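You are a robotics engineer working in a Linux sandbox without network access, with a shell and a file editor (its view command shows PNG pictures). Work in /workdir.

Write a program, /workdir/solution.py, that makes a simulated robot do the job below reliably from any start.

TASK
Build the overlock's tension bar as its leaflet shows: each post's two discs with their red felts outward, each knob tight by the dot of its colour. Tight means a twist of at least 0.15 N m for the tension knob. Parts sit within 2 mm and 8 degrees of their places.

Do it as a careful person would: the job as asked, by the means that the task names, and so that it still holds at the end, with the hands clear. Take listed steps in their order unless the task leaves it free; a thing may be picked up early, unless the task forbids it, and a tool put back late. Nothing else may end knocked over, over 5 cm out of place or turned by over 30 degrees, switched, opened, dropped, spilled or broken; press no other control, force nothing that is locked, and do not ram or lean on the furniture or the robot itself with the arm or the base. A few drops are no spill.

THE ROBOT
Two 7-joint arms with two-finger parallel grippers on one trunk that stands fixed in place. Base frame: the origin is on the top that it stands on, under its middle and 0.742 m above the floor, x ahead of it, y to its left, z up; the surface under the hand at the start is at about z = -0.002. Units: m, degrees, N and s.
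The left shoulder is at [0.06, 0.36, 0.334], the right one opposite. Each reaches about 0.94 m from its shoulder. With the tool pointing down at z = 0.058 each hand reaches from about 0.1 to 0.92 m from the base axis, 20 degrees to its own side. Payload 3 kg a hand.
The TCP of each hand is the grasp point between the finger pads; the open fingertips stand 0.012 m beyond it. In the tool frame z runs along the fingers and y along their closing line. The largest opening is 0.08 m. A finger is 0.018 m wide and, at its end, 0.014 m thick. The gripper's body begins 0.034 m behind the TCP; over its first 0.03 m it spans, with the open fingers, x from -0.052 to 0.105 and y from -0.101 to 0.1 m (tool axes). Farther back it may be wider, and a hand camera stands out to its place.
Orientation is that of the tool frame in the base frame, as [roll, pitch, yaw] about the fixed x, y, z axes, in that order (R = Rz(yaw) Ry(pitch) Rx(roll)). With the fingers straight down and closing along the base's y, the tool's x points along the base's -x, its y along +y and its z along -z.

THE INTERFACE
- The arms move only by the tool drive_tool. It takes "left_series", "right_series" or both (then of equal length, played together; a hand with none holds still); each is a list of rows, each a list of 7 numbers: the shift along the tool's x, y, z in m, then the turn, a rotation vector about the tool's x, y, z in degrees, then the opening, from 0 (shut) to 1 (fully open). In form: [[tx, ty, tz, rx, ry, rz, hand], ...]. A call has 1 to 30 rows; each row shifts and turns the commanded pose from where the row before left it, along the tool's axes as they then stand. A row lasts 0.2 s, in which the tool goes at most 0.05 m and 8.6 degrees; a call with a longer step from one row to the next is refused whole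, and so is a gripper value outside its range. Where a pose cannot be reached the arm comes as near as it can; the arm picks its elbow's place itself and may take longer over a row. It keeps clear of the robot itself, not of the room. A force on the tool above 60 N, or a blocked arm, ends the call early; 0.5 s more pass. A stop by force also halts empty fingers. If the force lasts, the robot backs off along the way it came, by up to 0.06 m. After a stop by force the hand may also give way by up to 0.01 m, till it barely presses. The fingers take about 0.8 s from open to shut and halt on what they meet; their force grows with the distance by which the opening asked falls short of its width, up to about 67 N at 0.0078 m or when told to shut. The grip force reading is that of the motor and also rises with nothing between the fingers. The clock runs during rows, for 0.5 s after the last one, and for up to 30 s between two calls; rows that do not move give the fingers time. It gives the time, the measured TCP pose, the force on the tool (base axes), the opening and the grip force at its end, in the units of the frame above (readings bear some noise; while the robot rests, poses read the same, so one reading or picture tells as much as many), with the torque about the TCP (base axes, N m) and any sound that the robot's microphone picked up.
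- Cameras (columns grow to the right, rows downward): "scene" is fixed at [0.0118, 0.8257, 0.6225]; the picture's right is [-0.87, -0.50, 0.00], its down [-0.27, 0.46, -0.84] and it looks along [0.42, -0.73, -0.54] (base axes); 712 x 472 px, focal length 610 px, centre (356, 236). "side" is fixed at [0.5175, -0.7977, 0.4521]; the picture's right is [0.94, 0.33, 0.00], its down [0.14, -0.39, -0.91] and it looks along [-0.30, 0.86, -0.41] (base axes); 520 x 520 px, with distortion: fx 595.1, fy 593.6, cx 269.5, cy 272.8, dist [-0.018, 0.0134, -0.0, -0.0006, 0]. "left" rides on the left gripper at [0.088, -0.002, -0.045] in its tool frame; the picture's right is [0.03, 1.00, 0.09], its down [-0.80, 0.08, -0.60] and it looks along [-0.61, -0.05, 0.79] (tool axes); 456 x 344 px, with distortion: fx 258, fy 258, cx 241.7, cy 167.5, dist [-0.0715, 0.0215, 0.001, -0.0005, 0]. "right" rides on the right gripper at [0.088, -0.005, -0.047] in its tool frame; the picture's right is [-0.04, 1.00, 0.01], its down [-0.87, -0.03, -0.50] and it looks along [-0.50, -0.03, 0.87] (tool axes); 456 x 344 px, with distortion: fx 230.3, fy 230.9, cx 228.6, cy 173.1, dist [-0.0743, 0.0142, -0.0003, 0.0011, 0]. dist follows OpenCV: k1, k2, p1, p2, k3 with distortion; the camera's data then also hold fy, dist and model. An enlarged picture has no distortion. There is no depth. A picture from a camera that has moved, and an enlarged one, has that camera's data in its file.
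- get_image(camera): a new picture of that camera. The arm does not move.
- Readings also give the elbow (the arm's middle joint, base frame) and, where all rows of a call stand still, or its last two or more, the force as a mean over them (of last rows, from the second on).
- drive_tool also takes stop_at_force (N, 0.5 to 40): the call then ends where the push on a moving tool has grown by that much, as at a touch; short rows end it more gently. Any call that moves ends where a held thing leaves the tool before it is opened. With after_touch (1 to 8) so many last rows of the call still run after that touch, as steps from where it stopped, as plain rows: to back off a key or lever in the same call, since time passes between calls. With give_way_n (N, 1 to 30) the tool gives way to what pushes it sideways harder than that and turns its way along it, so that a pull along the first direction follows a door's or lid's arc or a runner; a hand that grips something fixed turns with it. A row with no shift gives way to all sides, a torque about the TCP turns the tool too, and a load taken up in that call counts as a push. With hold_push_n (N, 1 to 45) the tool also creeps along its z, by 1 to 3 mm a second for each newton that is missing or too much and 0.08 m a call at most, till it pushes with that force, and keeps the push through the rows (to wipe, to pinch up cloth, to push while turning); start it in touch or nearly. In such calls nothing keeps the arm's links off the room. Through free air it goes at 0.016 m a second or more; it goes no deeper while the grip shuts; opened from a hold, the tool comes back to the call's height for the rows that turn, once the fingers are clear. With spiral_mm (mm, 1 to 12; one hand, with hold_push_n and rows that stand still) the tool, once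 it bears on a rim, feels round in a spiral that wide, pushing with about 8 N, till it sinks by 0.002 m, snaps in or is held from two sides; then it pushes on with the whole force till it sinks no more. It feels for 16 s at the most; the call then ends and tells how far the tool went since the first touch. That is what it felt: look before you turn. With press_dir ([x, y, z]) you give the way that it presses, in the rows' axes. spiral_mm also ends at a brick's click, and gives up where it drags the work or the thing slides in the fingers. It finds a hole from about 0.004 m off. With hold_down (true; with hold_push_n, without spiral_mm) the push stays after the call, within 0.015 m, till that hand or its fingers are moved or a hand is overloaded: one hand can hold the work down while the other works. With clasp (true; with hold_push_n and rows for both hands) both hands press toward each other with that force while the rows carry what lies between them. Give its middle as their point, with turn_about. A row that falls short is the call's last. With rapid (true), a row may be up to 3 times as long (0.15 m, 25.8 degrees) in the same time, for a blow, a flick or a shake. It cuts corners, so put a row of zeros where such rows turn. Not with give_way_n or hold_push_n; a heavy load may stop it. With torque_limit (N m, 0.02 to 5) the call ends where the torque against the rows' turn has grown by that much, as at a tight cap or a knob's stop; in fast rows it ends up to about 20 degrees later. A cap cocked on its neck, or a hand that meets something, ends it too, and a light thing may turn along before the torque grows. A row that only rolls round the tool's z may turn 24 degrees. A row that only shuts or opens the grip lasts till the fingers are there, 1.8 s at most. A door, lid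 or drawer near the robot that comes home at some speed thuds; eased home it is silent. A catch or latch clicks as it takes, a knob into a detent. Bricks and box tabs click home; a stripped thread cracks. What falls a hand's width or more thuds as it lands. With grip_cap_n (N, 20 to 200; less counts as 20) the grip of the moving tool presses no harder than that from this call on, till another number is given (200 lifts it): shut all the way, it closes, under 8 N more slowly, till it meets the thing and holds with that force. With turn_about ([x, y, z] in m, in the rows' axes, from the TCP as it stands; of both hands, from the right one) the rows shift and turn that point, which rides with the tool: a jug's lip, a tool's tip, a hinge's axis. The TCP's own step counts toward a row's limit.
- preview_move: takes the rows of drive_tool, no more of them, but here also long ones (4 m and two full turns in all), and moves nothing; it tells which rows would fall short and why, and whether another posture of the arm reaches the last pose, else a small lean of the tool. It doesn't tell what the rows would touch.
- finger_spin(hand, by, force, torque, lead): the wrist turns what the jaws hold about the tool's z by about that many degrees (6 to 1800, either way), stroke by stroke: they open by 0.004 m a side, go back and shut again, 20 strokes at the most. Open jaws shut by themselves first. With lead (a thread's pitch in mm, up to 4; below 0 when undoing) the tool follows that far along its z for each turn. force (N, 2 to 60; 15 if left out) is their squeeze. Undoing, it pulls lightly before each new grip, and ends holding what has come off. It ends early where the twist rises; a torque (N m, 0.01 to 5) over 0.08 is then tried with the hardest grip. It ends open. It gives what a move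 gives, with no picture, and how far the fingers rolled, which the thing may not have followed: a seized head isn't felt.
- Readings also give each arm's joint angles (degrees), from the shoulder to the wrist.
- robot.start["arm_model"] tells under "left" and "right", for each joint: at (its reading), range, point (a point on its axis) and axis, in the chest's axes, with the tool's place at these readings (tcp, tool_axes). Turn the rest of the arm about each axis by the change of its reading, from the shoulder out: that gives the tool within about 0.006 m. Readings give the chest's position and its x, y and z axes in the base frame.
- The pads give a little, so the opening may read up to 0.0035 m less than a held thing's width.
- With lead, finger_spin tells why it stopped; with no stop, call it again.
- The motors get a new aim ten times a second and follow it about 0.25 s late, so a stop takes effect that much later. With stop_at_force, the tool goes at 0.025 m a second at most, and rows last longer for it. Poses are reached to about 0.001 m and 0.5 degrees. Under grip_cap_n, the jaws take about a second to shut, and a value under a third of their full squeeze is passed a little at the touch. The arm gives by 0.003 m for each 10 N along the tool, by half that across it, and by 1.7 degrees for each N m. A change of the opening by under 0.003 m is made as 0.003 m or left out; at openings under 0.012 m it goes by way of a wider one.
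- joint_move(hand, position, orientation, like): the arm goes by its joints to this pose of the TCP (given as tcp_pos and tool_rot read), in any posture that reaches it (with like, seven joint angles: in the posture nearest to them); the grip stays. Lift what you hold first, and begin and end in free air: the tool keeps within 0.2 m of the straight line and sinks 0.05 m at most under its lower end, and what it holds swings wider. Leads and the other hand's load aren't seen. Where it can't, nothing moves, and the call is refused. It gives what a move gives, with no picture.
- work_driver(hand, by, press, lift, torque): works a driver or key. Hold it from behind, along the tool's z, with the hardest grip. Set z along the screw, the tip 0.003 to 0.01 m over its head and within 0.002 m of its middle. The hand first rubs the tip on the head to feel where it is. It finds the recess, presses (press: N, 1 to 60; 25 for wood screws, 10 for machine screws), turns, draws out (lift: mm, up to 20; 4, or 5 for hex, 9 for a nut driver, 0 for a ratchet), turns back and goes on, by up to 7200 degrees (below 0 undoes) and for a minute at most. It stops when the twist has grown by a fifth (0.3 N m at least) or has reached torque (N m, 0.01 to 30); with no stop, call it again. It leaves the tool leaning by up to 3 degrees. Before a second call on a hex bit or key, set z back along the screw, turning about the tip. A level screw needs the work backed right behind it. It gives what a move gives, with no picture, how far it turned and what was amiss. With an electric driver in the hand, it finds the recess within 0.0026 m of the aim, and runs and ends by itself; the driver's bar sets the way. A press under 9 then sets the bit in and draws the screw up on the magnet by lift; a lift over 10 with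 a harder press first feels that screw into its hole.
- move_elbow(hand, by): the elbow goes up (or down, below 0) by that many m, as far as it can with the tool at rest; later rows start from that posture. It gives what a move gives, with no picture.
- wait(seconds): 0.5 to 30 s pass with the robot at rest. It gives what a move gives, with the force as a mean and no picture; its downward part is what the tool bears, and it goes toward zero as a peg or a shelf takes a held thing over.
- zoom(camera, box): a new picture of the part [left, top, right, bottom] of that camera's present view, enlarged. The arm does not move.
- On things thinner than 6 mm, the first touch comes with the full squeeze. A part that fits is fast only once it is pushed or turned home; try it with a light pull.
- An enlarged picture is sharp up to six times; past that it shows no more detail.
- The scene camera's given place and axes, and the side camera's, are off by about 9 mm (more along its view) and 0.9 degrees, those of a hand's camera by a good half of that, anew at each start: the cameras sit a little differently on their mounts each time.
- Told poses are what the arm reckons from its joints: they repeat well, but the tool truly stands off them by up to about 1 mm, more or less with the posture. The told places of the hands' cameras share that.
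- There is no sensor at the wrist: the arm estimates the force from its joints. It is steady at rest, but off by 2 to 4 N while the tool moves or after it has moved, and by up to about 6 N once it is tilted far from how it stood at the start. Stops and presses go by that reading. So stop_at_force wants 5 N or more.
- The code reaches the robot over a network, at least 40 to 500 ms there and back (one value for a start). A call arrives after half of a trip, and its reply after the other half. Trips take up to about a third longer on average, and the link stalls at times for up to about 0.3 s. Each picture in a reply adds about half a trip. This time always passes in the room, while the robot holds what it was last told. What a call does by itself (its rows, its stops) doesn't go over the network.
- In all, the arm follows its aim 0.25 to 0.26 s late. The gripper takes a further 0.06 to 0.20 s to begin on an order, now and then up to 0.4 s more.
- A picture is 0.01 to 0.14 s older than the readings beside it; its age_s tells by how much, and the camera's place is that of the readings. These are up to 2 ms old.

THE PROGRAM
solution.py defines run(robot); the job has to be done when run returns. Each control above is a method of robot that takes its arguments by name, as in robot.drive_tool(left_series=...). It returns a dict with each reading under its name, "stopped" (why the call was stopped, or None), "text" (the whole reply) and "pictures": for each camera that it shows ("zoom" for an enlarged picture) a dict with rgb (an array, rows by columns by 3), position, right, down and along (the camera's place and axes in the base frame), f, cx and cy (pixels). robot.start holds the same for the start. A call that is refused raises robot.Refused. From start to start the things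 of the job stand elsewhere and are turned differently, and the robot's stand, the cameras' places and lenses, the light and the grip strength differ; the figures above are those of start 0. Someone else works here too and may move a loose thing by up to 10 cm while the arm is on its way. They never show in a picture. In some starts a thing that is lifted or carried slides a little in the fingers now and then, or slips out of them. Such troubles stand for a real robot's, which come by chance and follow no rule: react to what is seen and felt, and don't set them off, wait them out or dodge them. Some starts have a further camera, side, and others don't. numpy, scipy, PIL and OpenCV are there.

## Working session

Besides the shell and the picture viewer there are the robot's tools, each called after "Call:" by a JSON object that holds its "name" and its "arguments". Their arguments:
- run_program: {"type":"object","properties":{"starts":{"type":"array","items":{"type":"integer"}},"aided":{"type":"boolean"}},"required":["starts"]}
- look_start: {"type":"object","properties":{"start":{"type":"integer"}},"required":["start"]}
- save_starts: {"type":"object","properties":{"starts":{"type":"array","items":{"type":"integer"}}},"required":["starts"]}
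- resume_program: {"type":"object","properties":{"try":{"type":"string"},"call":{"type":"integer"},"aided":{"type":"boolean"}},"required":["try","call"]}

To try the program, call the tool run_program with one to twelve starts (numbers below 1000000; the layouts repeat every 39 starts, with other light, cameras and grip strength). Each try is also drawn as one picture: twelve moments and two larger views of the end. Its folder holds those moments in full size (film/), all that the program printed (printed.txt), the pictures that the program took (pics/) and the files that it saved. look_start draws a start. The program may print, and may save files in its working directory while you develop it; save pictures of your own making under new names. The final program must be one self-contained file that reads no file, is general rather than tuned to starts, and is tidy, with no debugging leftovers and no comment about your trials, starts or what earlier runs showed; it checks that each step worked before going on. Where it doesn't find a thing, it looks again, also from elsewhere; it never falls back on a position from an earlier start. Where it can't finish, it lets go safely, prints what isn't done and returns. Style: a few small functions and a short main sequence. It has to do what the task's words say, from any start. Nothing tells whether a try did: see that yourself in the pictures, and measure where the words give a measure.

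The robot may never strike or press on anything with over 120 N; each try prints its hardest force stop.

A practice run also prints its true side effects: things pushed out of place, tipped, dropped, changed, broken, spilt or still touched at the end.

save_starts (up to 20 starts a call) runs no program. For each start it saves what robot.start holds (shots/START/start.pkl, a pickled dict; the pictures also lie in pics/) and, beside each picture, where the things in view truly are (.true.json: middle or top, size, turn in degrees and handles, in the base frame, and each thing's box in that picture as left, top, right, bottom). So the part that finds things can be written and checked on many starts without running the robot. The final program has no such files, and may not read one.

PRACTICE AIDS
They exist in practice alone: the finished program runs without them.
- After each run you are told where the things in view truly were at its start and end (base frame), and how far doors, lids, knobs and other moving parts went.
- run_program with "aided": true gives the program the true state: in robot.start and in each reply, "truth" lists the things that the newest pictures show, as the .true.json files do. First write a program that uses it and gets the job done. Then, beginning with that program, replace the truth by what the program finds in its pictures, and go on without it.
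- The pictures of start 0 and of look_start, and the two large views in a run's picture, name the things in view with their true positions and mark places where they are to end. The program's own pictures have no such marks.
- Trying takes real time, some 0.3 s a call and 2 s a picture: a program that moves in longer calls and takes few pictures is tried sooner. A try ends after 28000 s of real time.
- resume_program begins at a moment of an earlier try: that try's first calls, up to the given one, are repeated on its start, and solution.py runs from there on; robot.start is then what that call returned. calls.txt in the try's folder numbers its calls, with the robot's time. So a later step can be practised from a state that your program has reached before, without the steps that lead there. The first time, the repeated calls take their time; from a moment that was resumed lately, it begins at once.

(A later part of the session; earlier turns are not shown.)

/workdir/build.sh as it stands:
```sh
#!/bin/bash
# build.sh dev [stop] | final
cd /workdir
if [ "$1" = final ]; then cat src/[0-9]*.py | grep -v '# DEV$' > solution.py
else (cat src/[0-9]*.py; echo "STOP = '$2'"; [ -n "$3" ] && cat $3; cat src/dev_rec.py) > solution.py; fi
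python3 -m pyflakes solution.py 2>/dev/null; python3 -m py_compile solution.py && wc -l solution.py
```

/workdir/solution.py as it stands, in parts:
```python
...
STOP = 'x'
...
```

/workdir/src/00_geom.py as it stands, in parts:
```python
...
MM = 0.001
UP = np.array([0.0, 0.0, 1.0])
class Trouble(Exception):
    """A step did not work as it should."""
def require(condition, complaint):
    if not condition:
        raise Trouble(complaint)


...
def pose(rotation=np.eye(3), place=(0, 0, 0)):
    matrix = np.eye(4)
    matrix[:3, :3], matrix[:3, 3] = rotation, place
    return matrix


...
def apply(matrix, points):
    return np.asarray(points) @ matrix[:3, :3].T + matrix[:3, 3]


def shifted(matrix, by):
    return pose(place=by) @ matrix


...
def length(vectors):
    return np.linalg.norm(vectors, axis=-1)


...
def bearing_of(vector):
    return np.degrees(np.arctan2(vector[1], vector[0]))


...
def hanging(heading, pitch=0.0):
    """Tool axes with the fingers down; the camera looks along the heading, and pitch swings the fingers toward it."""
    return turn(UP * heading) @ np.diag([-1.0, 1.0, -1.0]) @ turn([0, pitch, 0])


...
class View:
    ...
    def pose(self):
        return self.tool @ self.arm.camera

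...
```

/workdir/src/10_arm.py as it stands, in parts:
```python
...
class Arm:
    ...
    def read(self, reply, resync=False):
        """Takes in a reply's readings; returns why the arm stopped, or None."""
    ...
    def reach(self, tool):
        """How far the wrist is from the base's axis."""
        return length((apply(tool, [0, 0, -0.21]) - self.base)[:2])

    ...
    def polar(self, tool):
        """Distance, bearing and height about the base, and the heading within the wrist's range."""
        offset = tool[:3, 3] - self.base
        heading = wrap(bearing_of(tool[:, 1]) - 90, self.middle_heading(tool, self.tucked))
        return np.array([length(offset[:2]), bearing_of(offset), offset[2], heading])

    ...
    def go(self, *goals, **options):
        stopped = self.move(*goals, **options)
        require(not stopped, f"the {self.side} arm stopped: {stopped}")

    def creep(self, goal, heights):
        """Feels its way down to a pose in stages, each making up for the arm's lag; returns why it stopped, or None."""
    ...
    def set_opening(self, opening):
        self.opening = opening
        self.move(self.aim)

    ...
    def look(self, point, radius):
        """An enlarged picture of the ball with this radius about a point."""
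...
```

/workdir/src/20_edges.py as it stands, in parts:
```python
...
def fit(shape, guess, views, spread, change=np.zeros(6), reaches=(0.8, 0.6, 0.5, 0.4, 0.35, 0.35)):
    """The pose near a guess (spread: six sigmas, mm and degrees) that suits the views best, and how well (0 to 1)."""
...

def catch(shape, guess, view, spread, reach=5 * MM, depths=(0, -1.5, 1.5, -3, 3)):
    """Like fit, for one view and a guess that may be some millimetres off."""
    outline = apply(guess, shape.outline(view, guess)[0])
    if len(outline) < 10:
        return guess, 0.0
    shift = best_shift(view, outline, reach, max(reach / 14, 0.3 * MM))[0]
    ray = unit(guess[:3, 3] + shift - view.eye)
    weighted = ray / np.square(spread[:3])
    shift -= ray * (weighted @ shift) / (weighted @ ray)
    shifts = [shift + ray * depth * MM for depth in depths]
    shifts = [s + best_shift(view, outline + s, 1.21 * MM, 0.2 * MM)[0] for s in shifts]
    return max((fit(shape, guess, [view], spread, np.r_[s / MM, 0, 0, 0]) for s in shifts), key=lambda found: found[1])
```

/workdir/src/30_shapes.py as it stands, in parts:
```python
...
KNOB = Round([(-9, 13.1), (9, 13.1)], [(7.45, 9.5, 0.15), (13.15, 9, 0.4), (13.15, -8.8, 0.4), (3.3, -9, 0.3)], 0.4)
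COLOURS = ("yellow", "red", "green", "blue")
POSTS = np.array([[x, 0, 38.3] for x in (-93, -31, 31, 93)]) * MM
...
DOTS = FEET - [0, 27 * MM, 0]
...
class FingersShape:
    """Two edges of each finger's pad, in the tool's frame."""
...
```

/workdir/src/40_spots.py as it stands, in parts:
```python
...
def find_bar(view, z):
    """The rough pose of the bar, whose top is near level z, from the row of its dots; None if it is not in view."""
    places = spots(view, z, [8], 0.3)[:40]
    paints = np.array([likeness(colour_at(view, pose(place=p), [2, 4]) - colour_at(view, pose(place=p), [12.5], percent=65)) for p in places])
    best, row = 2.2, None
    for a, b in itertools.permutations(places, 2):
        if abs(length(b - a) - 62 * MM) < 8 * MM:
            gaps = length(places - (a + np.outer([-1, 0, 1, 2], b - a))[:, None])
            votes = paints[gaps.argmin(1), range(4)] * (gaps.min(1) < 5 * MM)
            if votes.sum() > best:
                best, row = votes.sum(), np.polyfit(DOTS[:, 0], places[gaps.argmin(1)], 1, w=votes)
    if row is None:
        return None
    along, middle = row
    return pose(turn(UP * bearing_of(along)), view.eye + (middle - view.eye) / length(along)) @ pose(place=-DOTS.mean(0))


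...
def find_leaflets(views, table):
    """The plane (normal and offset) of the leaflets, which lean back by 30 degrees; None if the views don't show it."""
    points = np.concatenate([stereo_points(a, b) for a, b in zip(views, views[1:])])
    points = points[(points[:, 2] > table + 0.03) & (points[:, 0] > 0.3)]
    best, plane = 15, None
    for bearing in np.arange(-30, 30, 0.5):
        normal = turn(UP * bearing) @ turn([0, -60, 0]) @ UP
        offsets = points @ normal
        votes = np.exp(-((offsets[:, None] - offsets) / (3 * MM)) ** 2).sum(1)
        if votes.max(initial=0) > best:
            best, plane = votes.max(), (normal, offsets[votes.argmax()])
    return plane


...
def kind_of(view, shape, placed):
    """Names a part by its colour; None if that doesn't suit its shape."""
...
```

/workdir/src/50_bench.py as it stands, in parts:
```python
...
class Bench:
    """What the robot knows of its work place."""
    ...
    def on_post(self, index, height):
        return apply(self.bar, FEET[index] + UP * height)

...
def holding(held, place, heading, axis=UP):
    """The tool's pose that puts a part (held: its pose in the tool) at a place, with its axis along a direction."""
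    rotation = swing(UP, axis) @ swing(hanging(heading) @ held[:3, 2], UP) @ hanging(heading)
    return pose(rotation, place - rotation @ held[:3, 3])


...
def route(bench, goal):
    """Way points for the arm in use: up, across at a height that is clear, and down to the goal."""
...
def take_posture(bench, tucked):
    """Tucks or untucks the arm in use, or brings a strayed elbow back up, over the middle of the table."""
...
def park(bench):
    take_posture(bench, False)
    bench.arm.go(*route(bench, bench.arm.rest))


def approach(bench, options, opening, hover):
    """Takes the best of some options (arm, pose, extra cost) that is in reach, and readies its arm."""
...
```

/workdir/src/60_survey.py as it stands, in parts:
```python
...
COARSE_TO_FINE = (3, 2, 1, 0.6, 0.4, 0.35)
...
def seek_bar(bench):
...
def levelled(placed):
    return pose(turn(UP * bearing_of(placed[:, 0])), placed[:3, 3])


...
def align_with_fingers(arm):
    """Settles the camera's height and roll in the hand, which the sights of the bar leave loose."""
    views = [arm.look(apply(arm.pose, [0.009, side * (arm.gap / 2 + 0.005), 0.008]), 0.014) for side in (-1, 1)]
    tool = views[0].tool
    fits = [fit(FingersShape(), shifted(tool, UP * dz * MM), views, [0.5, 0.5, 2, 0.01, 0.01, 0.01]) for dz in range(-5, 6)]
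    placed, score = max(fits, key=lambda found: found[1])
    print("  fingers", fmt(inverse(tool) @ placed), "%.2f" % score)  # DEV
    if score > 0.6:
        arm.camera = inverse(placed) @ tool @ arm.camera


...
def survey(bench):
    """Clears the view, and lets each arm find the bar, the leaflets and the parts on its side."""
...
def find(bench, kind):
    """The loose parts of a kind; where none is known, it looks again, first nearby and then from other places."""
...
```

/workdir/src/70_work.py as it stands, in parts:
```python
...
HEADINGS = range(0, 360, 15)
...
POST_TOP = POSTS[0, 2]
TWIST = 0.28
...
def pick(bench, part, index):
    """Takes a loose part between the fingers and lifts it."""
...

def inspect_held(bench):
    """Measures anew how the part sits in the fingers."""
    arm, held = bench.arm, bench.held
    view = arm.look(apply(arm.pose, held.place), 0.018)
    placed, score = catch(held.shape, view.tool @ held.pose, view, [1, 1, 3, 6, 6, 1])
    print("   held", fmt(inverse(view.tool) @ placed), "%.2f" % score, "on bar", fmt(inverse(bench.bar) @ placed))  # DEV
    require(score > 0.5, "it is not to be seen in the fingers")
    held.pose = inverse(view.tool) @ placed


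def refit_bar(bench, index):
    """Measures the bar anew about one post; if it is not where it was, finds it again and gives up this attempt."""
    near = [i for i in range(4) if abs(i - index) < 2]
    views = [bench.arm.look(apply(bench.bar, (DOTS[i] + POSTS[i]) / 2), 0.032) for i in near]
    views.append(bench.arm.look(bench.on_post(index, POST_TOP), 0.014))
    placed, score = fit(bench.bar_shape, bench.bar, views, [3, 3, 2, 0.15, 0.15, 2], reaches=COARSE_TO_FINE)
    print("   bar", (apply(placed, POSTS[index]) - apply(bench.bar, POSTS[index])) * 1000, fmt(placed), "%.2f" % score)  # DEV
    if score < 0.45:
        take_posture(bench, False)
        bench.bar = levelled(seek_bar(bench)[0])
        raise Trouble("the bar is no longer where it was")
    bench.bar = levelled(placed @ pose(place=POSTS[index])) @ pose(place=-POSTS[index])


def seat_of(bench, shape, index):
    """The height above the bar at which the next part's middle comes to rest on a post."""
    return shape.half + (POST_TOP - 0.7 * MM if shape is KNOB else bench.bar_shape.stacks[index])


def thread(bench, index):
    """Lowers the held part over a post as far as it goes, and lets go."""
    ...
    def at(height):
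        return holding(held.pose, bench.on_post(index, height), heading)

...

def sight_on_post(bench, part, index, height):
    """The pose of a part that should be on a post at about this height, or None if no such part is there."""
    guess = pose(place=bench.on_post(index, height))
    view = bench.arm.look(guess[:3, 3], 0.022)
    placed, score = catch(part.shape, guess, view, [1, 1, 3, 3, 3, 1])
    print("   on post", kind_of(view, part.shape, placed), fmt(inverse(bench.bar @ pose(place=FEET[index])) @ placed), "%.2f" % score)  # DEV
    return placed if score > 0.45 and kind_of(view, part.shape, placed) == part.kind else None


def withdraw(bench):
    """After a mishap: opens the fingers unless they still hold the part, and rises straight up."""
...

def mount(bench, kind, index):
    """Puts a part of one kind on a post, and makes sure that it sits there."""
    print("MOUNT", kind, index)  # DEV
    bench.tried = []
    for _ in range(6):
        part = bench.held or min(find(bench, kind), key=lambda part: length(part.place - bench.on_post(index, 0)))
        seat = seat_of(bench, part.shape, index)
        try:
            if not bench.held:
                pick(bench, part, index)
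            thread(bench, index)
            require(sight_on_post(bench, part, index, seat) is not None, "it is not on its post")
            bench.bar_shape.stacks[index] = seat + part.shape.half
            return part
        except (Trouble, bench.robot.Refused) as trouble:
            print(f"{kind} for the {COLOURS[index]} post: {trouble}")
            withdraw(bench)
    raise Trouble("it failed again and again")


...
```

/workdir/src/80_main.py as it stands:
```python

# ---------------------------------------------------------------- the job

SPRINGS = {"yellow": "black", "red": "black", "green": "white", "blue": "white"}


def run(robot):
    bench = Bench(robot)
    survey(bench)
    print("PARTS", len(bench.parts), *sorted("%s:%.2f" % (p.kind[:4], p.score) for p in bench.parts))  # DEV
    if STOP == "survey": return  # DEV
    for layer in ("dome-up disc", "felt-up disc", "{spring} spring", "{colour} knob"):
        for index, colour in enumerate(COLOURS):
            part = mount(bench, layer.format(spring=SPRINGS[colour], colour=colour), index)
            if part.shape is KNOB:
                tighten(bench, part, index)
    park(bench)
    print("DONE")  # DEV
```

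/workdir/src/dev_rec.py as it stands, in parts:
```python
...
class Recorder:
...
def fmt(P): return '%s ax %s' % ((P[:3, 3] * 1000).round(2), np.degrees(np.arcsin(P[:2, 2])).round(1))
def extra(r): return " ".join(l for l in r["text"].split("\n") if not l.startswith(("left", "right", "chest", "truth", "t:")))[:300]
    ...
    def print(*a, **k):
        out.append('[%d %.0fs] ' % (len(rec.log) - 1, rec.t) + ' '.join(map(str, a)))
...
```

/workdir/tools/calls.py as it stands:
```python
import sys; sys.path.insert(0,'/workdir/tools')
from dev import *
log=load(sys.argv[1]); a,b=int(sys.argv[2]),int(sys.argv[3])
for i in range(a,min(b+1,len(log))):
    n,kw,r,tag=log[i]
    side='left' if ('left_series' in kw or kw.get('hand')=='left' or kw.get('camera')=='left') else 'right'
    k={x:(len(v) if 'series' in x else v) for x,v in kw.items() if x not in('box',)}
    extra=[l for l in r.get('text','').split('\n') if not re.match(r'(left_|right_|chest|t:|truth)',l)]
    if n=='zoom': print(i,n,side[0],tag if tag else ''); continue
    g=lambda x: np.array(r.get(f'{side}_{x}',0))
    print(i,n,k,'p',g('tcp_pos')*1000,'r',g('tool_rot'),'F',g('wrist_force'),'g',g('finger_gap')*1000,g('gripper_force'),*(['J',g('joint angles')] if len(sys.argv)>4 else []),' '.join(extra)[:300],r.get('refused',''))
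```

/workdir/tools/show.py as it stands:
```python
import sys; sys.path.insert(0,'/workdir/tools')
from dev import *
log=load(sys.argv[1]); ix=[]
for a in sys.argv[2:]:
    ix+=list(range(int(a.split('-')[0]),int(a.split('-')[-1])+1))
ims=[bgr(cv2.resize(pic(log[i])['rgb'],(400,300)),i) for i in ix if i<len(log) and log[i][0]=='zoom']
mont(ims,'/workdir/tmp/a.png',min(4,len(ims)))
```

```bash
cd /workdir && ls runs | tail -12; grep -n -A400 "MOUNT yellow knob" runs/025_start10/out.txt | grep -v "creep\|settle" | cut -c1-420; grep -n -B14 -A22 "29.86" runs/025_start10/out.txt | cut -c1-220; nproc; free -g
```

```text
021_start0
022_start8
023_start8
024_start10
024_start14
024_start2
024_start7
025_start10
025_start11
025_start3
026_start3
027_start3
290:[446 580s] MOUNT yellow knob 0
291-[447 580s]   option right cost 0.2 (best 0.2) reach 0.39 lean 0 room 10.0 [ 0.3914 23.15    0.0166 30.    ]
292-[449 586s]    seen yellow knob [ 419.46 -206.07    8.5 ] ax [0.7 0.4] 0.93
293-[451 588s]    seen yellow knob [ 418.52 -206.58    9.54] ax [-0.3 -0.3] 0.96
294-[451 588s]    part [ 419.26 -206.15    8.87] ax [ 0.5 -0. ] TRUE tension knob 0 [ 1.3 -0.1 -1.1]
297-[454 594s]    gap 25.0 [  5.4  21.4  10.6 152.9 -31.9   7.1  16.7]
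298-[456 596s]   option right cost 0.3 (best 0.3) reach 0.61 lean 0 room 19.3 [  0.6118  49.83     0.0713 161.7322]
299-[460 602s]    bar [-0.0908 -0.0966  0.1338] [425.58  19.14  14.44] ax [ 0. -0.] 0.93
300-[461 602s]    held [ 0.62 -0.09  9.67] ax [0.2 0.6] 0.93 on bar [-93.1   -2.77  64.21] ax [0.7 0.5]
304-[465 610s]    stop: stopped in row 4 (right hand): the force on the tool changed by as much as was asked; the commanded pose now lies on the row's line, as far along as t [454.4 107.8  70.7] [  9.6  44.1  42.  110.1 -43.1  43.3 -84.8]
305-[466 610s]    held [ 0.95 -0.09  9.48] ax [-0.   1.1] 0.94 on bar [-93.3    0.6   46.46] ax [ 0.6 -0.1]
306-[469 613s]    on post yellow knob [-3.45  0.45 46.59] ax [ 0.  -0.4] 0.93
307-[469 613s] TIGHTEN 0
308-[470 613s]   option right cost 0.0 (best 0.0) reach 0.61 lean 0 room 20.6 [ 0.6118 49.8105  0.0631 90.    ]
309-[474 617s]    bar [ 1.6661 -1.0351  3.2538] [421.59  20.23  17.57] ax [ 0.  -0.1] 0.47
310-[475 617s]    on post yellow knob [-1.97 -0.77 44.83] ax [-0.6 -1.1] 0.89
313-[478 677s]    spin right [458.9 107.8  62. ] [ 32.   36.8  17.8 110.9 -19.5  35.9 -26.9] fingers rolled: 720.0 strokes: 6
314-[480 678s]    on post yellow knob [-1.61  1.96 41.73] ax [-0.4 -0.1] 0.89
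316-[482 734s]    spin right [459.5 107.7  59.8] [ 32.7  36.9  17.  111.1 -19.1  35.1 -25.7] fingers rolled: 720.0 strokes: 6
317-[484 735s]    on post yellow knob [-1.64  2.85 39.55] ax [-0.4 -0. ] 0.89
319-[486 788s]    spin right [460.7 106.5  58.1] [ 37.1  36.4  12.2 111.3 -13.1  34.   -5.4] fingers rolled: 610.0 strokes: 6 stopped: the twist at the wrist rose to the torque asked for
320-[488 790s]    on post yellow knob [-0.67  4.24 38.1 ] ax [-0.1  0.6] 0.94
321-[489 792s] MOUNT red knob 1
322-[491 799s]   option left cost 1.8 (best 1.8) reach 0.71 lean 0 room 29.0 [   0.7071  -65.7528    0.0181 -105.    ]
323-[494 807s]    seen red knob [ 349.54 -284.54    8.85] ax [ 0.  -0.8] 0.95
324-[496 810s]    seen red knob [ 349.58 -284.02    9.64] ax [ 0.2 -0.1] 0.96
325-[496 810s]    part [ 349.56 -284.26    9.41] ax [ 0.1 -0.2] TRUE tension knob 0 [-0.4  0.7 -0.6]
328-[499 816s]    gap 25.2 [ 74.8  53.5 -10.8  85.4  13.   42.1 -46.4]
329-[501 818s]   option left cost 0.3 (best 0.3) reach 0.49 lean 0 room 10.7 [  0.4861 -39.8149   0.0747 -21.9587]
330-[506 822s]    bar [ 2.8279 -0.6702 -2.8679] [423.84  19.46  15.05] ax [0.1 0.4] 0.33
331-[516 833s]   bar seen left [428.37  19.15  14.78] ax [-0.   0.1] 0.87
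332-[516 833s] red knob for the red post: the bar is no longer where it was
333-[518 836s]   option left cost 0.6 (best 0.6) reach 0.49 lean 0 room 10.3 [   0.4908  -39.4443    0.0718 -185.1203]
334-[523 843s]    bar [ 0.0195 -0.6762 -0.5492] [428.4   18.48  14.22] ax [-0. -0.] 0.89
335-[524 843s]    held [ 0.01  0.03 10.51] ax [-0.2  0.2] 0.97 on bar [-30.71  -4.21  67.48] ax [-0.3  0.1]
343-[532 857s]    stop: stopped in row 4 (left hand): the force on the tool changed by as much as was asked; the commanded pose now lies on the row's line, as far along as th [439.2  47.8  71.6] [  57.8   20.6  -16.3  138.1   15.8   23.  -157.4]
344-[533 857s]    held [ 0.05  0.03 10.52] ax [-0.4  0.3] 0.96 on bar [-30.98   0.33  46.47] ax [ 0.  -0.1]
345-[536 860s]    on post red knob [-0.05  0.41 47.11] ax [ 0.4 -0.1] 0.95
346-[536 860s] TIGHTEN 1
347-[538 868s]   option right cost 0.0 (best 0.0) reach 0.56 lean 0 room 20.6 [ 0.5566 47.062   0.0628 90.    ]
348-[543 874s]    bar [0.1366 0.4788 0.457 ] [428.54  18.9   14.72] ax [-0.   0.1] 0.90
349-[544 874s]    on post red knob [ 0.28  0.08 46.56] ax [-0.1  0. ] 0.95
352-[547 924s]    spin right [439.6  47.5  61.5] [ 73.8  31.4 -25.1 123.7  27.4  30.3 118.3] fingers rolled: 720.0 strokes: 5
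353-[549 925s]    on post red knob [-0.07  0.17 44.44] ax [ 0.2 -0. ] 0.97
355-[551 980s]    spin right [439.   46.4  59.3] [ 75.9  32.2 -27.  123.7  28.7  30.5 118.6] fingers rolled: 720.0 strokes: 5
356-[553 981s]    on post red knob [ 0.6   0.32 42.91] ax [0.4 0. ] 0.96
358-[555 1043s]    spin right [439.5  45.5  56.7] [ 41.1  28.7   5.3 125.4  -6.   25.8  -5.7] fingers rolled: 620.0 strokes: 6 stopped: the twist at the wrist rose to the torque asked for
359-[557 1044s]    on post red knob [ 2.15  1.58 40.77] ax [0.6 0.3] 0.92
360-[558 1047s] MOUNT green knob 2
361-[560 1053s]   option left cost 0.5 (best 0.5) reach 0.63 lean 0 room 24.1 [   0.6327  -63.0717    0.0173 -105.    ]
362-[562 1060s]    seen green knob [ 345.72 -204.45    8.96] ax [-0.5 -0.2] 0.95
363-[564 1062s]    seen green knob [ 345.96 -204.23    9.36] ax [-0.3  0.2] 0.95
364-[564 1062s]    part [ 345.83 -204.32    9.24] ax [-0.3  0. ] TRUE tension knob 0 [-0.2 -0.3 -0.8]
367-[567 1068s]    gap 25.0 [ 59.8  42.5   3.4 106.   -4.3  31.9 -39. ]
368-[569 1070s]   option left cost 0.3 (best 0.3) reach 0.51 lean 1 room 10.5 [  0.5151 -45.9505   0.0721 -20.1016]
369-[574 1075s]    bar [-0.3959 -2.2263 -0.4791] [428.67  16.55  14.23] ax [-0.1 -0. ] 0.89
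370-[575 1075s]    held [ 0.04  0.1  10.84] ax [ 0.4 -0.6] 0.95 on bar [28.17 -1.41 65.96] ax [ 0.  -0.3]
377-[582 1086s]    stop: stopped in row 3 (left hand): the force on the tool changed by as much as was asked; the commanded pose now lies on the row's line, as far along as th [417.2 -12.5  71.8] [ 60.7  22.9 -13.1 133.4  13.   24.8  16.7]
378-[583 1086s]    held [ 0.1   0.09 10.82] ax [ 0.2 -0.7] 0.94 on bar [31.06 -0.42 46.53] ax [ 0.5 -0.1]
379-[586 1090s]    on post green knob [-0.24 -0.9  46.93] ax [ 0.2 -0.4] 0.94
380-[586 1090s] TIGHTEN 2
381-[587 1090s]   option left cost 0.2 (best 0.2) reach 0.52 lean 0 room 20.6 [  0.5164 -46.1693   0.0628 -90.    ]
382-[592 1094s]    bar [-0.244   0.1396 -0.0044] [428.46  16.61  14.17] ax [-0.   0.1] 0.92
383-[593 1094s]    on post green knob [-0.21 -0.04 46.7 ] ax [0.2 0.2] 0.94
386-[596 1145s]    spin left [415.8 -11.   61.5] [  -5.7   36.6   47.8  129.7  -50.4   35.5 -191. ] fingers rolled: 720.0 strokes: 5
387-[598 1146s]    on post None [ 0.23 -1.67 44.71] ax [-0.  -0.2] 0.96
388-Traceback (most recent call last):
389-  File "solution.py", line 1123, in run
390-    try: _run(rec)
391-         ~~~~^^^^^
392-  File "solution.py", line 1081, in run
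393-    tighten(bench, part, index)
394-    ~~~~~~~^^^^^^^^^^^^^^^^^^^^
395-  File "solution.py", line 1053, in tighten
396-    require(placed is not None, "it is not on its post")
397-    ~~~~~~~^^^^^^^^^^^^^^^^^^^^^^^^^^^^^^^^^^^^^^^^^^^^^
398-  File "solution.py", line 21, in require
399-    raise Trouble(complaint)
400-<run_path>.Trouble: it is not on its post
401-
402-CRASH <run_path>.Trouble: it is not on its post
88-[170 202s]    gap 25.0 [ 17.4  26.4  -5.3 142.3  12.1  11.9 -59.1]
89-[172 204s]   option left cost 5.5 (best 5.5) reach 0.51 lean 2 room 1.1 [   0.5133  -46.1765    0.0274 -183.2349]
90-[177 209s]    bar [-0.2062 -0.4777  0.0453] [425.57  18.7   14.11] ax [0.1 0. ] 0.84
91-[178 209s]    held [0.73 0.   2.71] ax [ 0.8 -0.2] 0.87 on bar [31.33  0.61 59.24] ax [-0.  -0.6]
92-[179 214s]    creep 9 [ 0.26  0.19 -0.23]
93-[180 215s]    creep 5 [ 0.26 -0.01  0.77]
94-[181 216s]    creep 2 [-0.14  0.39 -0.33]
95-[182 217s]    settle [-0.64 -0.61  1.57]
96-[183 219s]    settle [-0.24  0.39  1.57]
97-[184 220s]    settle [-0.24  0.39  1.57]
98-[185 221s]    settle [ 0.36 -0.51  1.17]
99-[186 223s]    stop: stopped in row 3 (left hand): the force on the tool changed by as much as was asked; the commanded pose now lies on the row's line, as far along as th [415.4 -11.1  56.6] [  32.1   24.9   12.4  133
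100-[187 223s]    held [1.1  0.   2.52] ax [ 0.5 -0.3] 0.87 on bar [31.24  0.59 39.83] ax [-0.  -0.3]
101-[188 225s]    stop: stopped in row 2 (left hand): the force on the tool changed by as much as was asked; the commanded pose now lies on the row's line, as far along as th [415.4 -11.1  56.5] [  32.    24.9   12.5  13
102:[188 225s]    down [ 0.62 -0.43 29.86]
103-[188 225s] dome-up disc for the green post: it does not go over the post
104-[190 227s]   option left cost 7.6 (best 7.6) reach 0.52 lean 1 room 0.3 [  0.515  -46.1092   0.0266 -18.2601]
105-[195 233s]    bar [0.196  0.2731 0.0138] [425.82  19.    14.16] ax [-0. -0.] 0.82
106-[196 233s]    held [0.89 0.02 2.61] ax [ 1.  -0.7] 0.90 on bar [30.93  0.38 58.45] ax [ 0.3 -0.4]
107-[197 237s]    creep 9 [-0.09 -0.07 -0.14]
108-[198 238s]    creep 5 [-0.19 -0.17 -0.34]
109-[199 240s]    creep 2 [ 0.11 -0.17  0.86]
110-[201 242s]    held [ 0.62 -0.01  2.75] ax [ 1.3 -0.2] 0.93 on bar [31.35  0.17 36.04] ax [-0.6 -0.1]
111-[202 245s]    down [ 0.45 -0.76  0.52]
112-[205 248s]    on post dome-up disc [ 0.34 -0.12  9.82] ax [ 0.2 -0.3] 0.68
113-[205 248s] MOUNT dome-up disc 3
114-[206 248s]   option left cost 0.2 (best 0.2) reach 0.37 lean 0 room 8.5 [  0.3698  -1.6188   0.0131 -45.    ]
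115-[208 252s]    seen dome-up disc [429.51 349.99  10.82] ax [-0.4  0.4] 0.89
116-[210 255s]    seen dome-up disc [429.2  349.91  10.89] ax [-0.3  0.2] 0.91
117-[210 255s]    part [429.47 349.89  10.69] ax [0.1 0. ] TRUE tension disc 0 [ 0.5 -0.1 -0.3]
118-[211 257s]    creep 14 [-0.17  0.41  1.01]
119-[212 259s]    creep 0 [-0.47  0.01 -0.39]
120-[213 261s]    gap 25.4 [ 12.3  20.7  -4.  156.5  29.6   3.4 -65.7]
121-[215 263s]   option left cost 5.7 (best 5.7) reach 0.54 lean 0 room 1.0 [  0.5455 -51.9118   0.0273 -18.2206]
122-[219 267s]    bar [ 0.0047  0.0408 -0.0553] [425.77  19.07  14.15] ax [-0. -0.] 0.74
123-[220 267s]    held [-0.62 -0.01  2.85] ax [ 0.7 -0. ] 0.89 on bar [92.48  0.19 58.5 ] ax [-0.3 -0.7]
124-[221 271s]    creep 9 [ 0.74  0.3  -0.05]
2
               total        used        free      shared  buff/cache   available
Mem:               3           0           3           0           0           3
Swap:              0           0           0
```

View /workdir/start0/pics/000_scene.png

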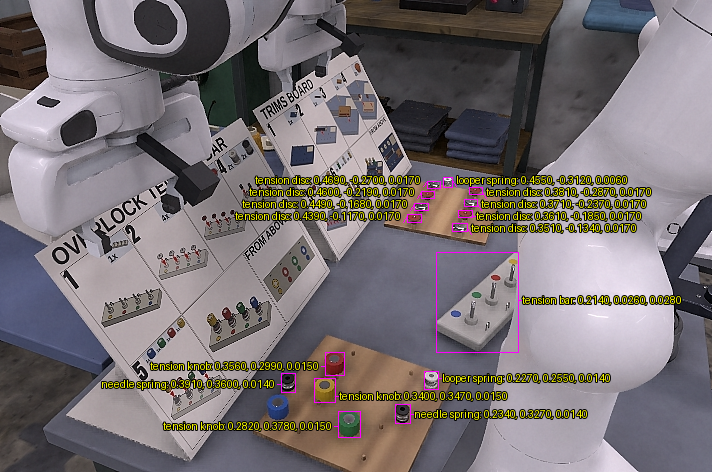

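```bash
cd /workdir && python3 tools/calls.py runs/025_start10 462 478 j | cut -c1-520; python3 tools/calls.py runs/025_start10 179 189 j | cut -c1-300; python3 tools/show.py runs/025_start10 458-461 466 469 472-475
```

```text
462 drive_tool {'right_series': 4, 'stop_at_force': 8} p [454.3 107.8  80.6] r [179.1   0.  -18.2] F [ 0.4 -1.9 -0.9] g 25.0 62.6 J [  9.1  43.2  43.  110.  -42.1  44.8 -85.4] right joints allow a turn about the tool's z of: [260.0, -130.0] 
463 drive_tool {'right_series': 3, 'stop_at_force': 8} p [453.9 107.6  76.5] r [179.1   0.  -18.2] F [-1.  -1.6 -0.4] g 25.0 61.9 J [  9.4  43.5  42.6 110.  -42.5  44.5 -85.2] right joints allow a turn about the tool's z of: [260.0, -130.0] 
464 drive_tool {'right_series': 2, 'stop_at_force': 8} p [454.4 107.7  73.2] r [179.1   0.  -18.2] F [-0.5 -1.4  0.2] g 25.0 61.5 J [  9.6  43.9  42.3 109.8 -42.8  44.3 -85.1] right joints allow a turn about the tool's z of: [260.0, -130.0] 
465 drive_tool {'right_series': 5, 'stop_at_force': 6} p [454.4 107.8  70.7] r [179.6   0.  -18.2] F [-0.2  0.9 -1.7] g 25.0 61.9 J [  9.6  44.1  42.  110.1 -43.1  43.3 -84.8] right joints allow a turn about the tool's z of: [260.0, -130.0] stopped in row 4 (right hand): the force on the tool changed by as much as was asked; the commanded pose now lies on the row's line, as far along as the tool got 
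466 zoom r 
467 drive_tool {'right_series': 2} p [454.1 107.2  70.7] r [179.2  -0.2 -17.7] F [-0.5  0.   0.1] g 33.8 0.0 J [  9.7  44.   42.  110.  -43.2  43.8 -85.2] right joints allow a turn about the tool's z of: [260.0, -130.0] 
468 drive_tool {'right_series': 3} p [454.6 107.   89.8] r [179.2  -0.2 -17.7] F [ 0.3 -0.5 -1.3] g 33.8 0.1 J [  8.5  42.   43.7 110.5 -41.5  45.2 -86.1] right joints allow a turn about the tool's z of: [260.0, -130.0] 
469 zoom r 
470 preview_move {'right_series': 12} p 0 r 0 F 0 g 0 0 J 0 every row is in reach 
471 drive_tool {'right_series': 12} p [453.8 107.6  98.4] r [-180.    -0.3  -89.6] F [-0.4 -1.1  0.3] g 37.900000000000006 0.0 J [ 18.9  35.3  32.1 112.2 -28.4  40.6 -22. ] right joints allow a turn about the tool's z of: [190.0, -200.0] 
472 zoom r 
473 zoom r 
474 zoom r 
475 zoom r 
476 drive_tool {'right_series': 5, 'stop_at_force': 8} p [456.6 107.8  86.6] r [-180.    -0.3  -89.6] F [ 0.9  0.9 -0.6] g 37.900000000000006 0.0 J [ 19.5  36.9  31.1 111.5 -29.3  39.8 -21.7] right joints allow a turn about the tool's z of: [190.0, -200.0] 
477 drive_tool {'right_series': 7, 'stop_at_force': 8} p [456.4 108.3  64. ] r [-180.    -0.3  -89.6] F [-0.5  0.9 -0.7] g 37.900000000000006 0.1 J [ 20.8  39.5  29.4 110.8 -30.9  37.9 -20.7] right joints allow a turn about the tool's z of: [190.0, -200.0] 
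478 finger_spin {'hand': 'right', 'by': 720, 'lead': 1.0, 'torque': 0.28} p [458.9 107.8  62. ] r [-179.9   -1.   -90.6] F [-0.4 -0.2 -1.1] g 40.800000000000004 0.0 J [ 32.   36.8  17.8 110.9 -19.5  35.9 -26.9] fingers rolled: 720.0 strokes: 6 
179 drive_tool {'left_series': 4, 'stop_at_force': 8} p [415.4 -10.5  65.9] r [-179.7   -0.8   -3.4] F [2.2 0.7 0.6] g 25.0 61.9 J [  31.7   23.5   12.9  133.9  -14.8   23.4 -126.2] left joints allow a turn about the tool's z of: [110.0, -300.0] 
180 drive_tool {'left_series': 2, 'stop_at_force': 8} p [415.4 -10.7  62.9] r [-179.7   -0.8   -3.4] F [0.7 0.9 1.4] g 25.0 61.7 J [  31.8   23.9   12.7  133.8  -15.1   23.1 -126. ] left joints allow a turn about the tool's z of: [110.0, -300.0] 
181 drive_tool {'left_series': 2, 'stop_at_force': 8} p [415.  -10.3  58.8] r [-179.7   -0.8   -3.4] F [3.1 2.4 0.4] g 25.0 61.7 J [  32.    24.5   12.5  133.8  -15.5   22.6 -125.7] left joints allow a turn about the tool's z of: [110.0, -300.0] 
182 drive_tool {'left_series': 2} p [414.5 -11.3  58.7] r [-179.7   -0.8   -3.4] F [1.5 3.1 1.1] g 25.0 61.8 J [  32.1   24.5   12.5  133.7  -15.5   22.6 -125.6] left joints allow a turn about the tool's z of: [110.0, -300.0] 
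183 drive_tool {'left_series': 2} p [414.9 -10.3  58.7] r [-179.7   -0.8   -3.4] F [1.2 1.4 1.3] g 25.0 62.5 J [  32.    24.5   12.5  133.8  -15.5   22.6 -125.7] left joints allow a turn about the tool's z of: [110.0, -300.0] 
184 drive_tool {'left_series': 2} p [414.9 -10.3  58.7] r [-179.7   -0.8   -3.4] F [1.1 1.4 1.3] g 25.0 61.9 J [  32.    24.5   12.5  133.8  -15.5   22.6 -125.7] left joints allow a turn about the tool's z of: [110.0, -300.0] 
185 drive_tool {'left_series': 2} p [415.5 -11.2  58.3] r [-179.7   -0.8   -3.3] F [2.  0.1 1.2] g 25.0 62.2 J [  32.1   24.7   12.5  133.6  -15.5   22.6 -125.6] left joints allow a turn about the tool's z of: [110.0, -300.0] 
186 drive_tool {'left_series': 4, 'stop_at_force': 6} p [415.4 -11.1  56.6] r [-179.7   -0.8   -3.4] F [1.4 0.2 0.7] g 25.0 61.3 J [  32.1   24.9   12.4  133.5  -15.7   22.4 -125.5] left joints allow a turn about the tool's z of: [110.0, -300.0] stopped in row 3 (left hand): the force on the tool ch
187 zoom l 
188 drive_tool {'left_series': 9, 'stop_at_force': 7} p [415.4 -11.1  56.5] r [-179.7   -0.8   -3.4] F [1.4 0.7 1.2] g 25.0 61.7 J [  32.    24.9   12.5  133.5  -15.8   22.4 -125.4] left joints allow a turn about the tool's z of: [110.0, -300.0] stopped in row 2 (left hand): the force on the tool ch
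189 drive_tool {'left_series': 7} p [415.3 -10.7 114.3] r [-179.7   -0.8   -3.3] F [0.8 1.4 0.3] g 25.0 62.1 J [  28.7   16.5   16.7  134.9  -11.1   29.4 -128.9] left joints allow a turn about the tool's z of: [110.0, -290.0] 
```

View /workdir/tmp/a.png

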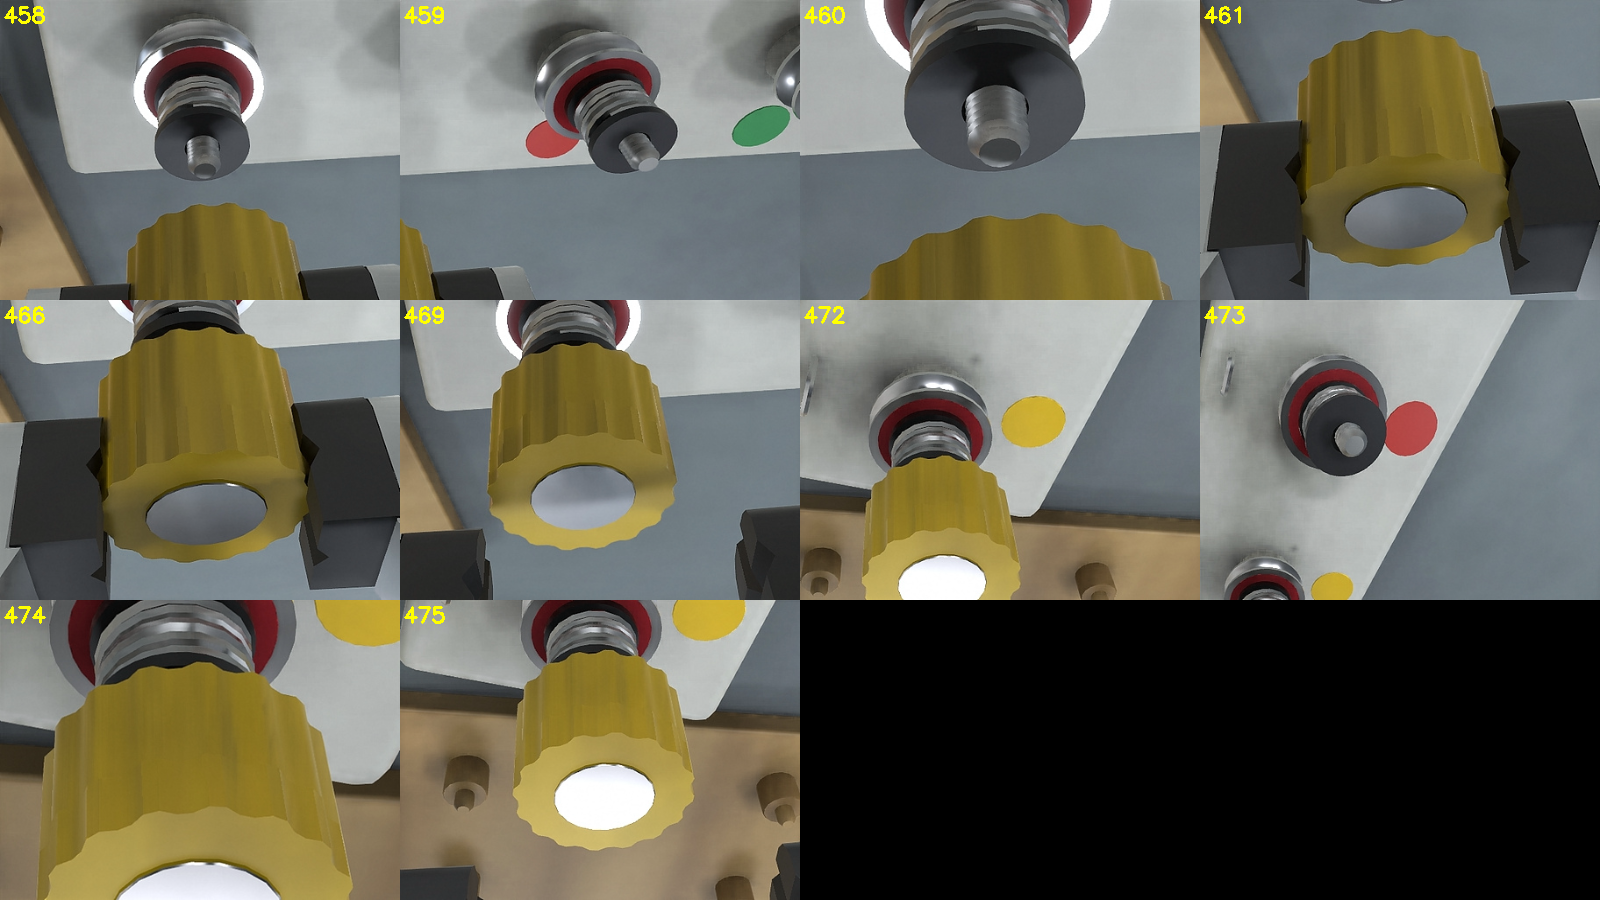

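```bash
cd /workdir && python3 - <<'EOF'
import re
p='src/70_work.py'; s=open(p).read()
a=s.index('def refit_bar'); b=s.index('def seat_of')
s=s[:a]+'''def refit_bar(bench, index):
    """Measures the bar anew about one post; if it is not where it was, finds it again and gives up this attempt."""
    near = [i for i in range(4) if abs(i - index) < 2]
    views = [bench.arm.look(apply(bench.bar, (DOTS[i] + POSTS[i]) / 2), 0.032) for i in near]
    views.append(bench.arm.look(bench.on_post(index, POST_TOP), 0.014))
    spread = [4, 4, 0.5, 0.15, 0.15, 2]
    guesses = [bench.bar] + [catch(bench.bar_shape, bench.bar, view, [4, 4, 0.01, 0.01, 0.01, 2], 10 * MM, (0,))[0] for view in views]
    placed, score = best(fit(bench.bar_shape, guess, views, spread, reaches=COARSE_TO_FINE) for guess in guesses)
    print("   bar", (apply(placed, POSTS[index]) - apply(bench.bar, POSTS[index])) * 1000, fmt(placed), "yaw %.1f" % bearing_of(placed[:, 0]), "%.2f" % score)  # DEV
    if score < 0.5 or abs(placed[2, 3] - bench.bar[2, 3]) > 2.5 * MM:
        take_posture(bench, False)
        bench.bar = levelled(seek_bar(bench)[0])
        raise Trouble("the bar is no longer where it was")
    bench.bar = levelled(placed @ pose(place=POSTS[index])) @ pose(place=-POSTS[index])


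'''+s[b:]
a=s.index('def mount')
s=s[:a]+'''def persist(bench, what, step, *arguments):
    """Tries a step until it works, getting clear after each mishap."""
    bench.tried = []
    for _ in range(8):
        try:
            return step(bench, *arguments)
        except (Trouble, bench.robot.Refused) as trouble:
            print(f"{what}: {trouble}")
            withdraw(bench)
    raise Trouble(f"{what} failed again and again")


def mount(bench, kind, index):
    """Puts a part of one kind on a post, and makes sure that it sits there."""
    print("MOUNT", kind, index)  # DEV
    if not bench.held:
        pick(bench, min(find(bench, kind), key=lambda part: length(part.place - bench.on_post(index, 0))), index)
    part = bench.held
    seat = seat_of(bench, part.shape, index)
    thread(bench, index)
    require(sight_on_post(bench, part.shape, index, seat) is not None, "it is not on its post")
    bench.bar_shape.stacks[index] = seat + part.shape.half


def tighten(bench, index):
    """Screws a knob down until it takes the twist."""
    print("TIGHTEN", index)  # DEV
    held, opening = pose(hanging(0).T, [0, 0, 2 * MM]), 2 * KNOB.radius + 12 * MM
    tools = [holding(held, bench.on_post(index, bench.bar_shape.stacks[index] - KNOB.half), heading) for heading in HEADINGS]
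    tool = approach(bench, [(arm, tool, 40 * max(0.52 - arm.reach(tool), 0)) for arm in bench.arms for tool in tools], opening, 0.035)
    arm = bench.arm
    arm.opening = opening
    arm.go(*route(bench, shifted(tool, UP * 0.035)))
    refit_bar(bench, index)
    place = follow_knob(bench, index)
    for turns in range(6):
        stopped = arm.creep(holding(held, place, arm.polar(arm.pose)[3]), (0,) if turns else (0.022, 0))
        require(not stopped or arm.place[2] < place[2] + 6 * MM, "something keeps the fingers from it")
        reply = bench.robot.finger_spin(hand=arm.side, by=720, lead=1.0, torque=TWIST)
        arm.read(reply, resync=True)
        print("   spin", arm.side, arm.place * 1000, arm.joints, extra(reply))  # DEV
        arm.set_opening(opening)
        place = follow_knob(bench, index)
        if "torque asked for" in reply["text"] and place[2] < bench.on_post(index, 43 * MM)[2]:
            arm.go(shifted(arm.aim, UP * 0.035), step=0.01)
            return
    raise Trouble("it does not get tight")


def follow_knob(bench, index):
    """Where a knob is on its post; the loose bar may have gone along with it."""
    placed = sight_on_post(bench, KNOB, index, bench.bar_shape.stacks[index] - KNOB.half)
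    require(placed is not None, "it is not on its post")
    offset = placed[:3, 3] - bench.on_post(index, 0)
    bench.bar = shifted(bench.bar, offset * [1, 1, 0])
    bench.bar_shape.stacks[index] = offset[2] + KNOB.half
    return placed[:3, 3]
'''
s=s.replace('''def sight_on_post(bench, part, index, height):''','''def sight_on_post(bench, shape, index, height):''')
s=s.replace('''    placed, score = catch(part.shape, guess, view, [1, 1, 3, 3, 3, 1])
    print("   on post", kind_of(view, part.shape, placed),''','''    placed, score = catch(shape, guess, view, [2, 2, 3, 3, 3, 1], 8 * MM)
    print("   on post", kind_of(view, shape, placed),''')
s=s.replace("score > 0.45 and kind_of(view, part.shape, placed) == part.kind else None","score > 0.45 and kind_of(view, shape, placed) else None")
s=s.replace('''    inspect_held(bench)
    arm.creep(at(mouth)''','''    print("   null", end="")  # DEV
    sight_on_post(bench, held.shape, index, seat)  # DEV
    inspect_held(bench)
    arm.creep(at(mouth)''')
open(p,'w').write(s)

p='src/20_edges.py'; s=open(p).read()
s=s.replace('''def catch(shape''','''def best(fits):
    return max(fits, key=lambda found: found[1])


def catch(shape''')
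s=s.replace("return max((fit(shape, guess, [view], spread, np.r_[s / MM, 0, 0, 0]) for s in shifts), key=lambda found: found[1])","return best(fit(shape, guess, [view], spread, np.r_[s / MM, 0, 0, 0]) for s in shifts)")
open(p,'w').write(s)
p='src/60_survey.py'; s=open(p).read()
s=s.replace('''    fits = [fit(FingersShape(), shifted(tool, UP * dz * MM), views, [0.5, 0.5, 2, 0.01, 0.01, 0.01]) for dz in range(-5, 6)]
    placed, score = max(fits, key=lambda found: found[1])
''','''    placed, score = best(fit(FingersShape(), shifted(tool, UP * dz * MM), views, [0.5, 0.5, 2, 0.01, 0.01, 0.01]) for dz in range(-5, 6))
''')
open(p,'w').write(s)
p='src/40_spots.py'; s=open(p).read()
s=s.replace("best, row = 2.2","most, row = 2.2").replace("votes.sum() > best","votes.sum() > most").replace("best, row = votes","most, row = votes")
s=s.replace("best, plane = 15","most, plane = 15").replace("(initial=0) > best","(initial=0) > most").replace("best, plane = votes","most, plane = votes")
open(p,'w').write(s)
open('src/80_main.py','w').write('''

# ---------------------------------------------------------------- the job

SPRINGS = {"yellow": "black", "red": "black", "green": "white", "blue": "white"}


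def leaflet_steps():
    """The leaflet's steps in their order: what each is, its function and its arguments."""
    for layer in ("dome-up disc", "felt-up disc", "{spring} spring", "{colour} knob"):
        for index, colour in enumerate(COLOURS):
            kind = layer.format(spring=SPRINGS[colour], colour=colour)
            yield f"the {kind} on the {colour} post", mount, kind, index
            if kind.endswith("knob"):
                yield f"tightening the {kind}", tighten, index


def run(robot):
    bench, steps = Bench(robot), list(leaflet_steps())
    try:
        survey(bench)
        print("PARTS", len(bench.parts), *sorted("%s:%.2f" % (p.kind[:4], p.score) for p in bench.parts))  # DEV
        if STOP == "survey": return  # DEV
        while steps:
            persist(bench, *steps[0])
            del steps[0]
    except (Trouble, robot.Refused) as trouble:
        print(f"Giving up: {trouble}. Not done:", ", ".join(step[0] for step in steps))
    park(bench)
    print("DONE" if not steps else "FAILED")  # DEV
''')
EOF
cat > tools/sum.py <<'EOF'
import sys,re
for f in sys.argv[1:]:
    L=open(f+'/out.txt').read().split('\n')
    print('==',f,[l for l in L if l][-1][:80], [l.split('] ')[1][:8] for l in L if 'PARTS' in l])
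    for l in L:
        if re.search(r'\] (the |tight|Giving|LOST|!)',l): print('   ',l[:170])
EOF
./build.sh dev x
```

```text
1176 solution.py
```

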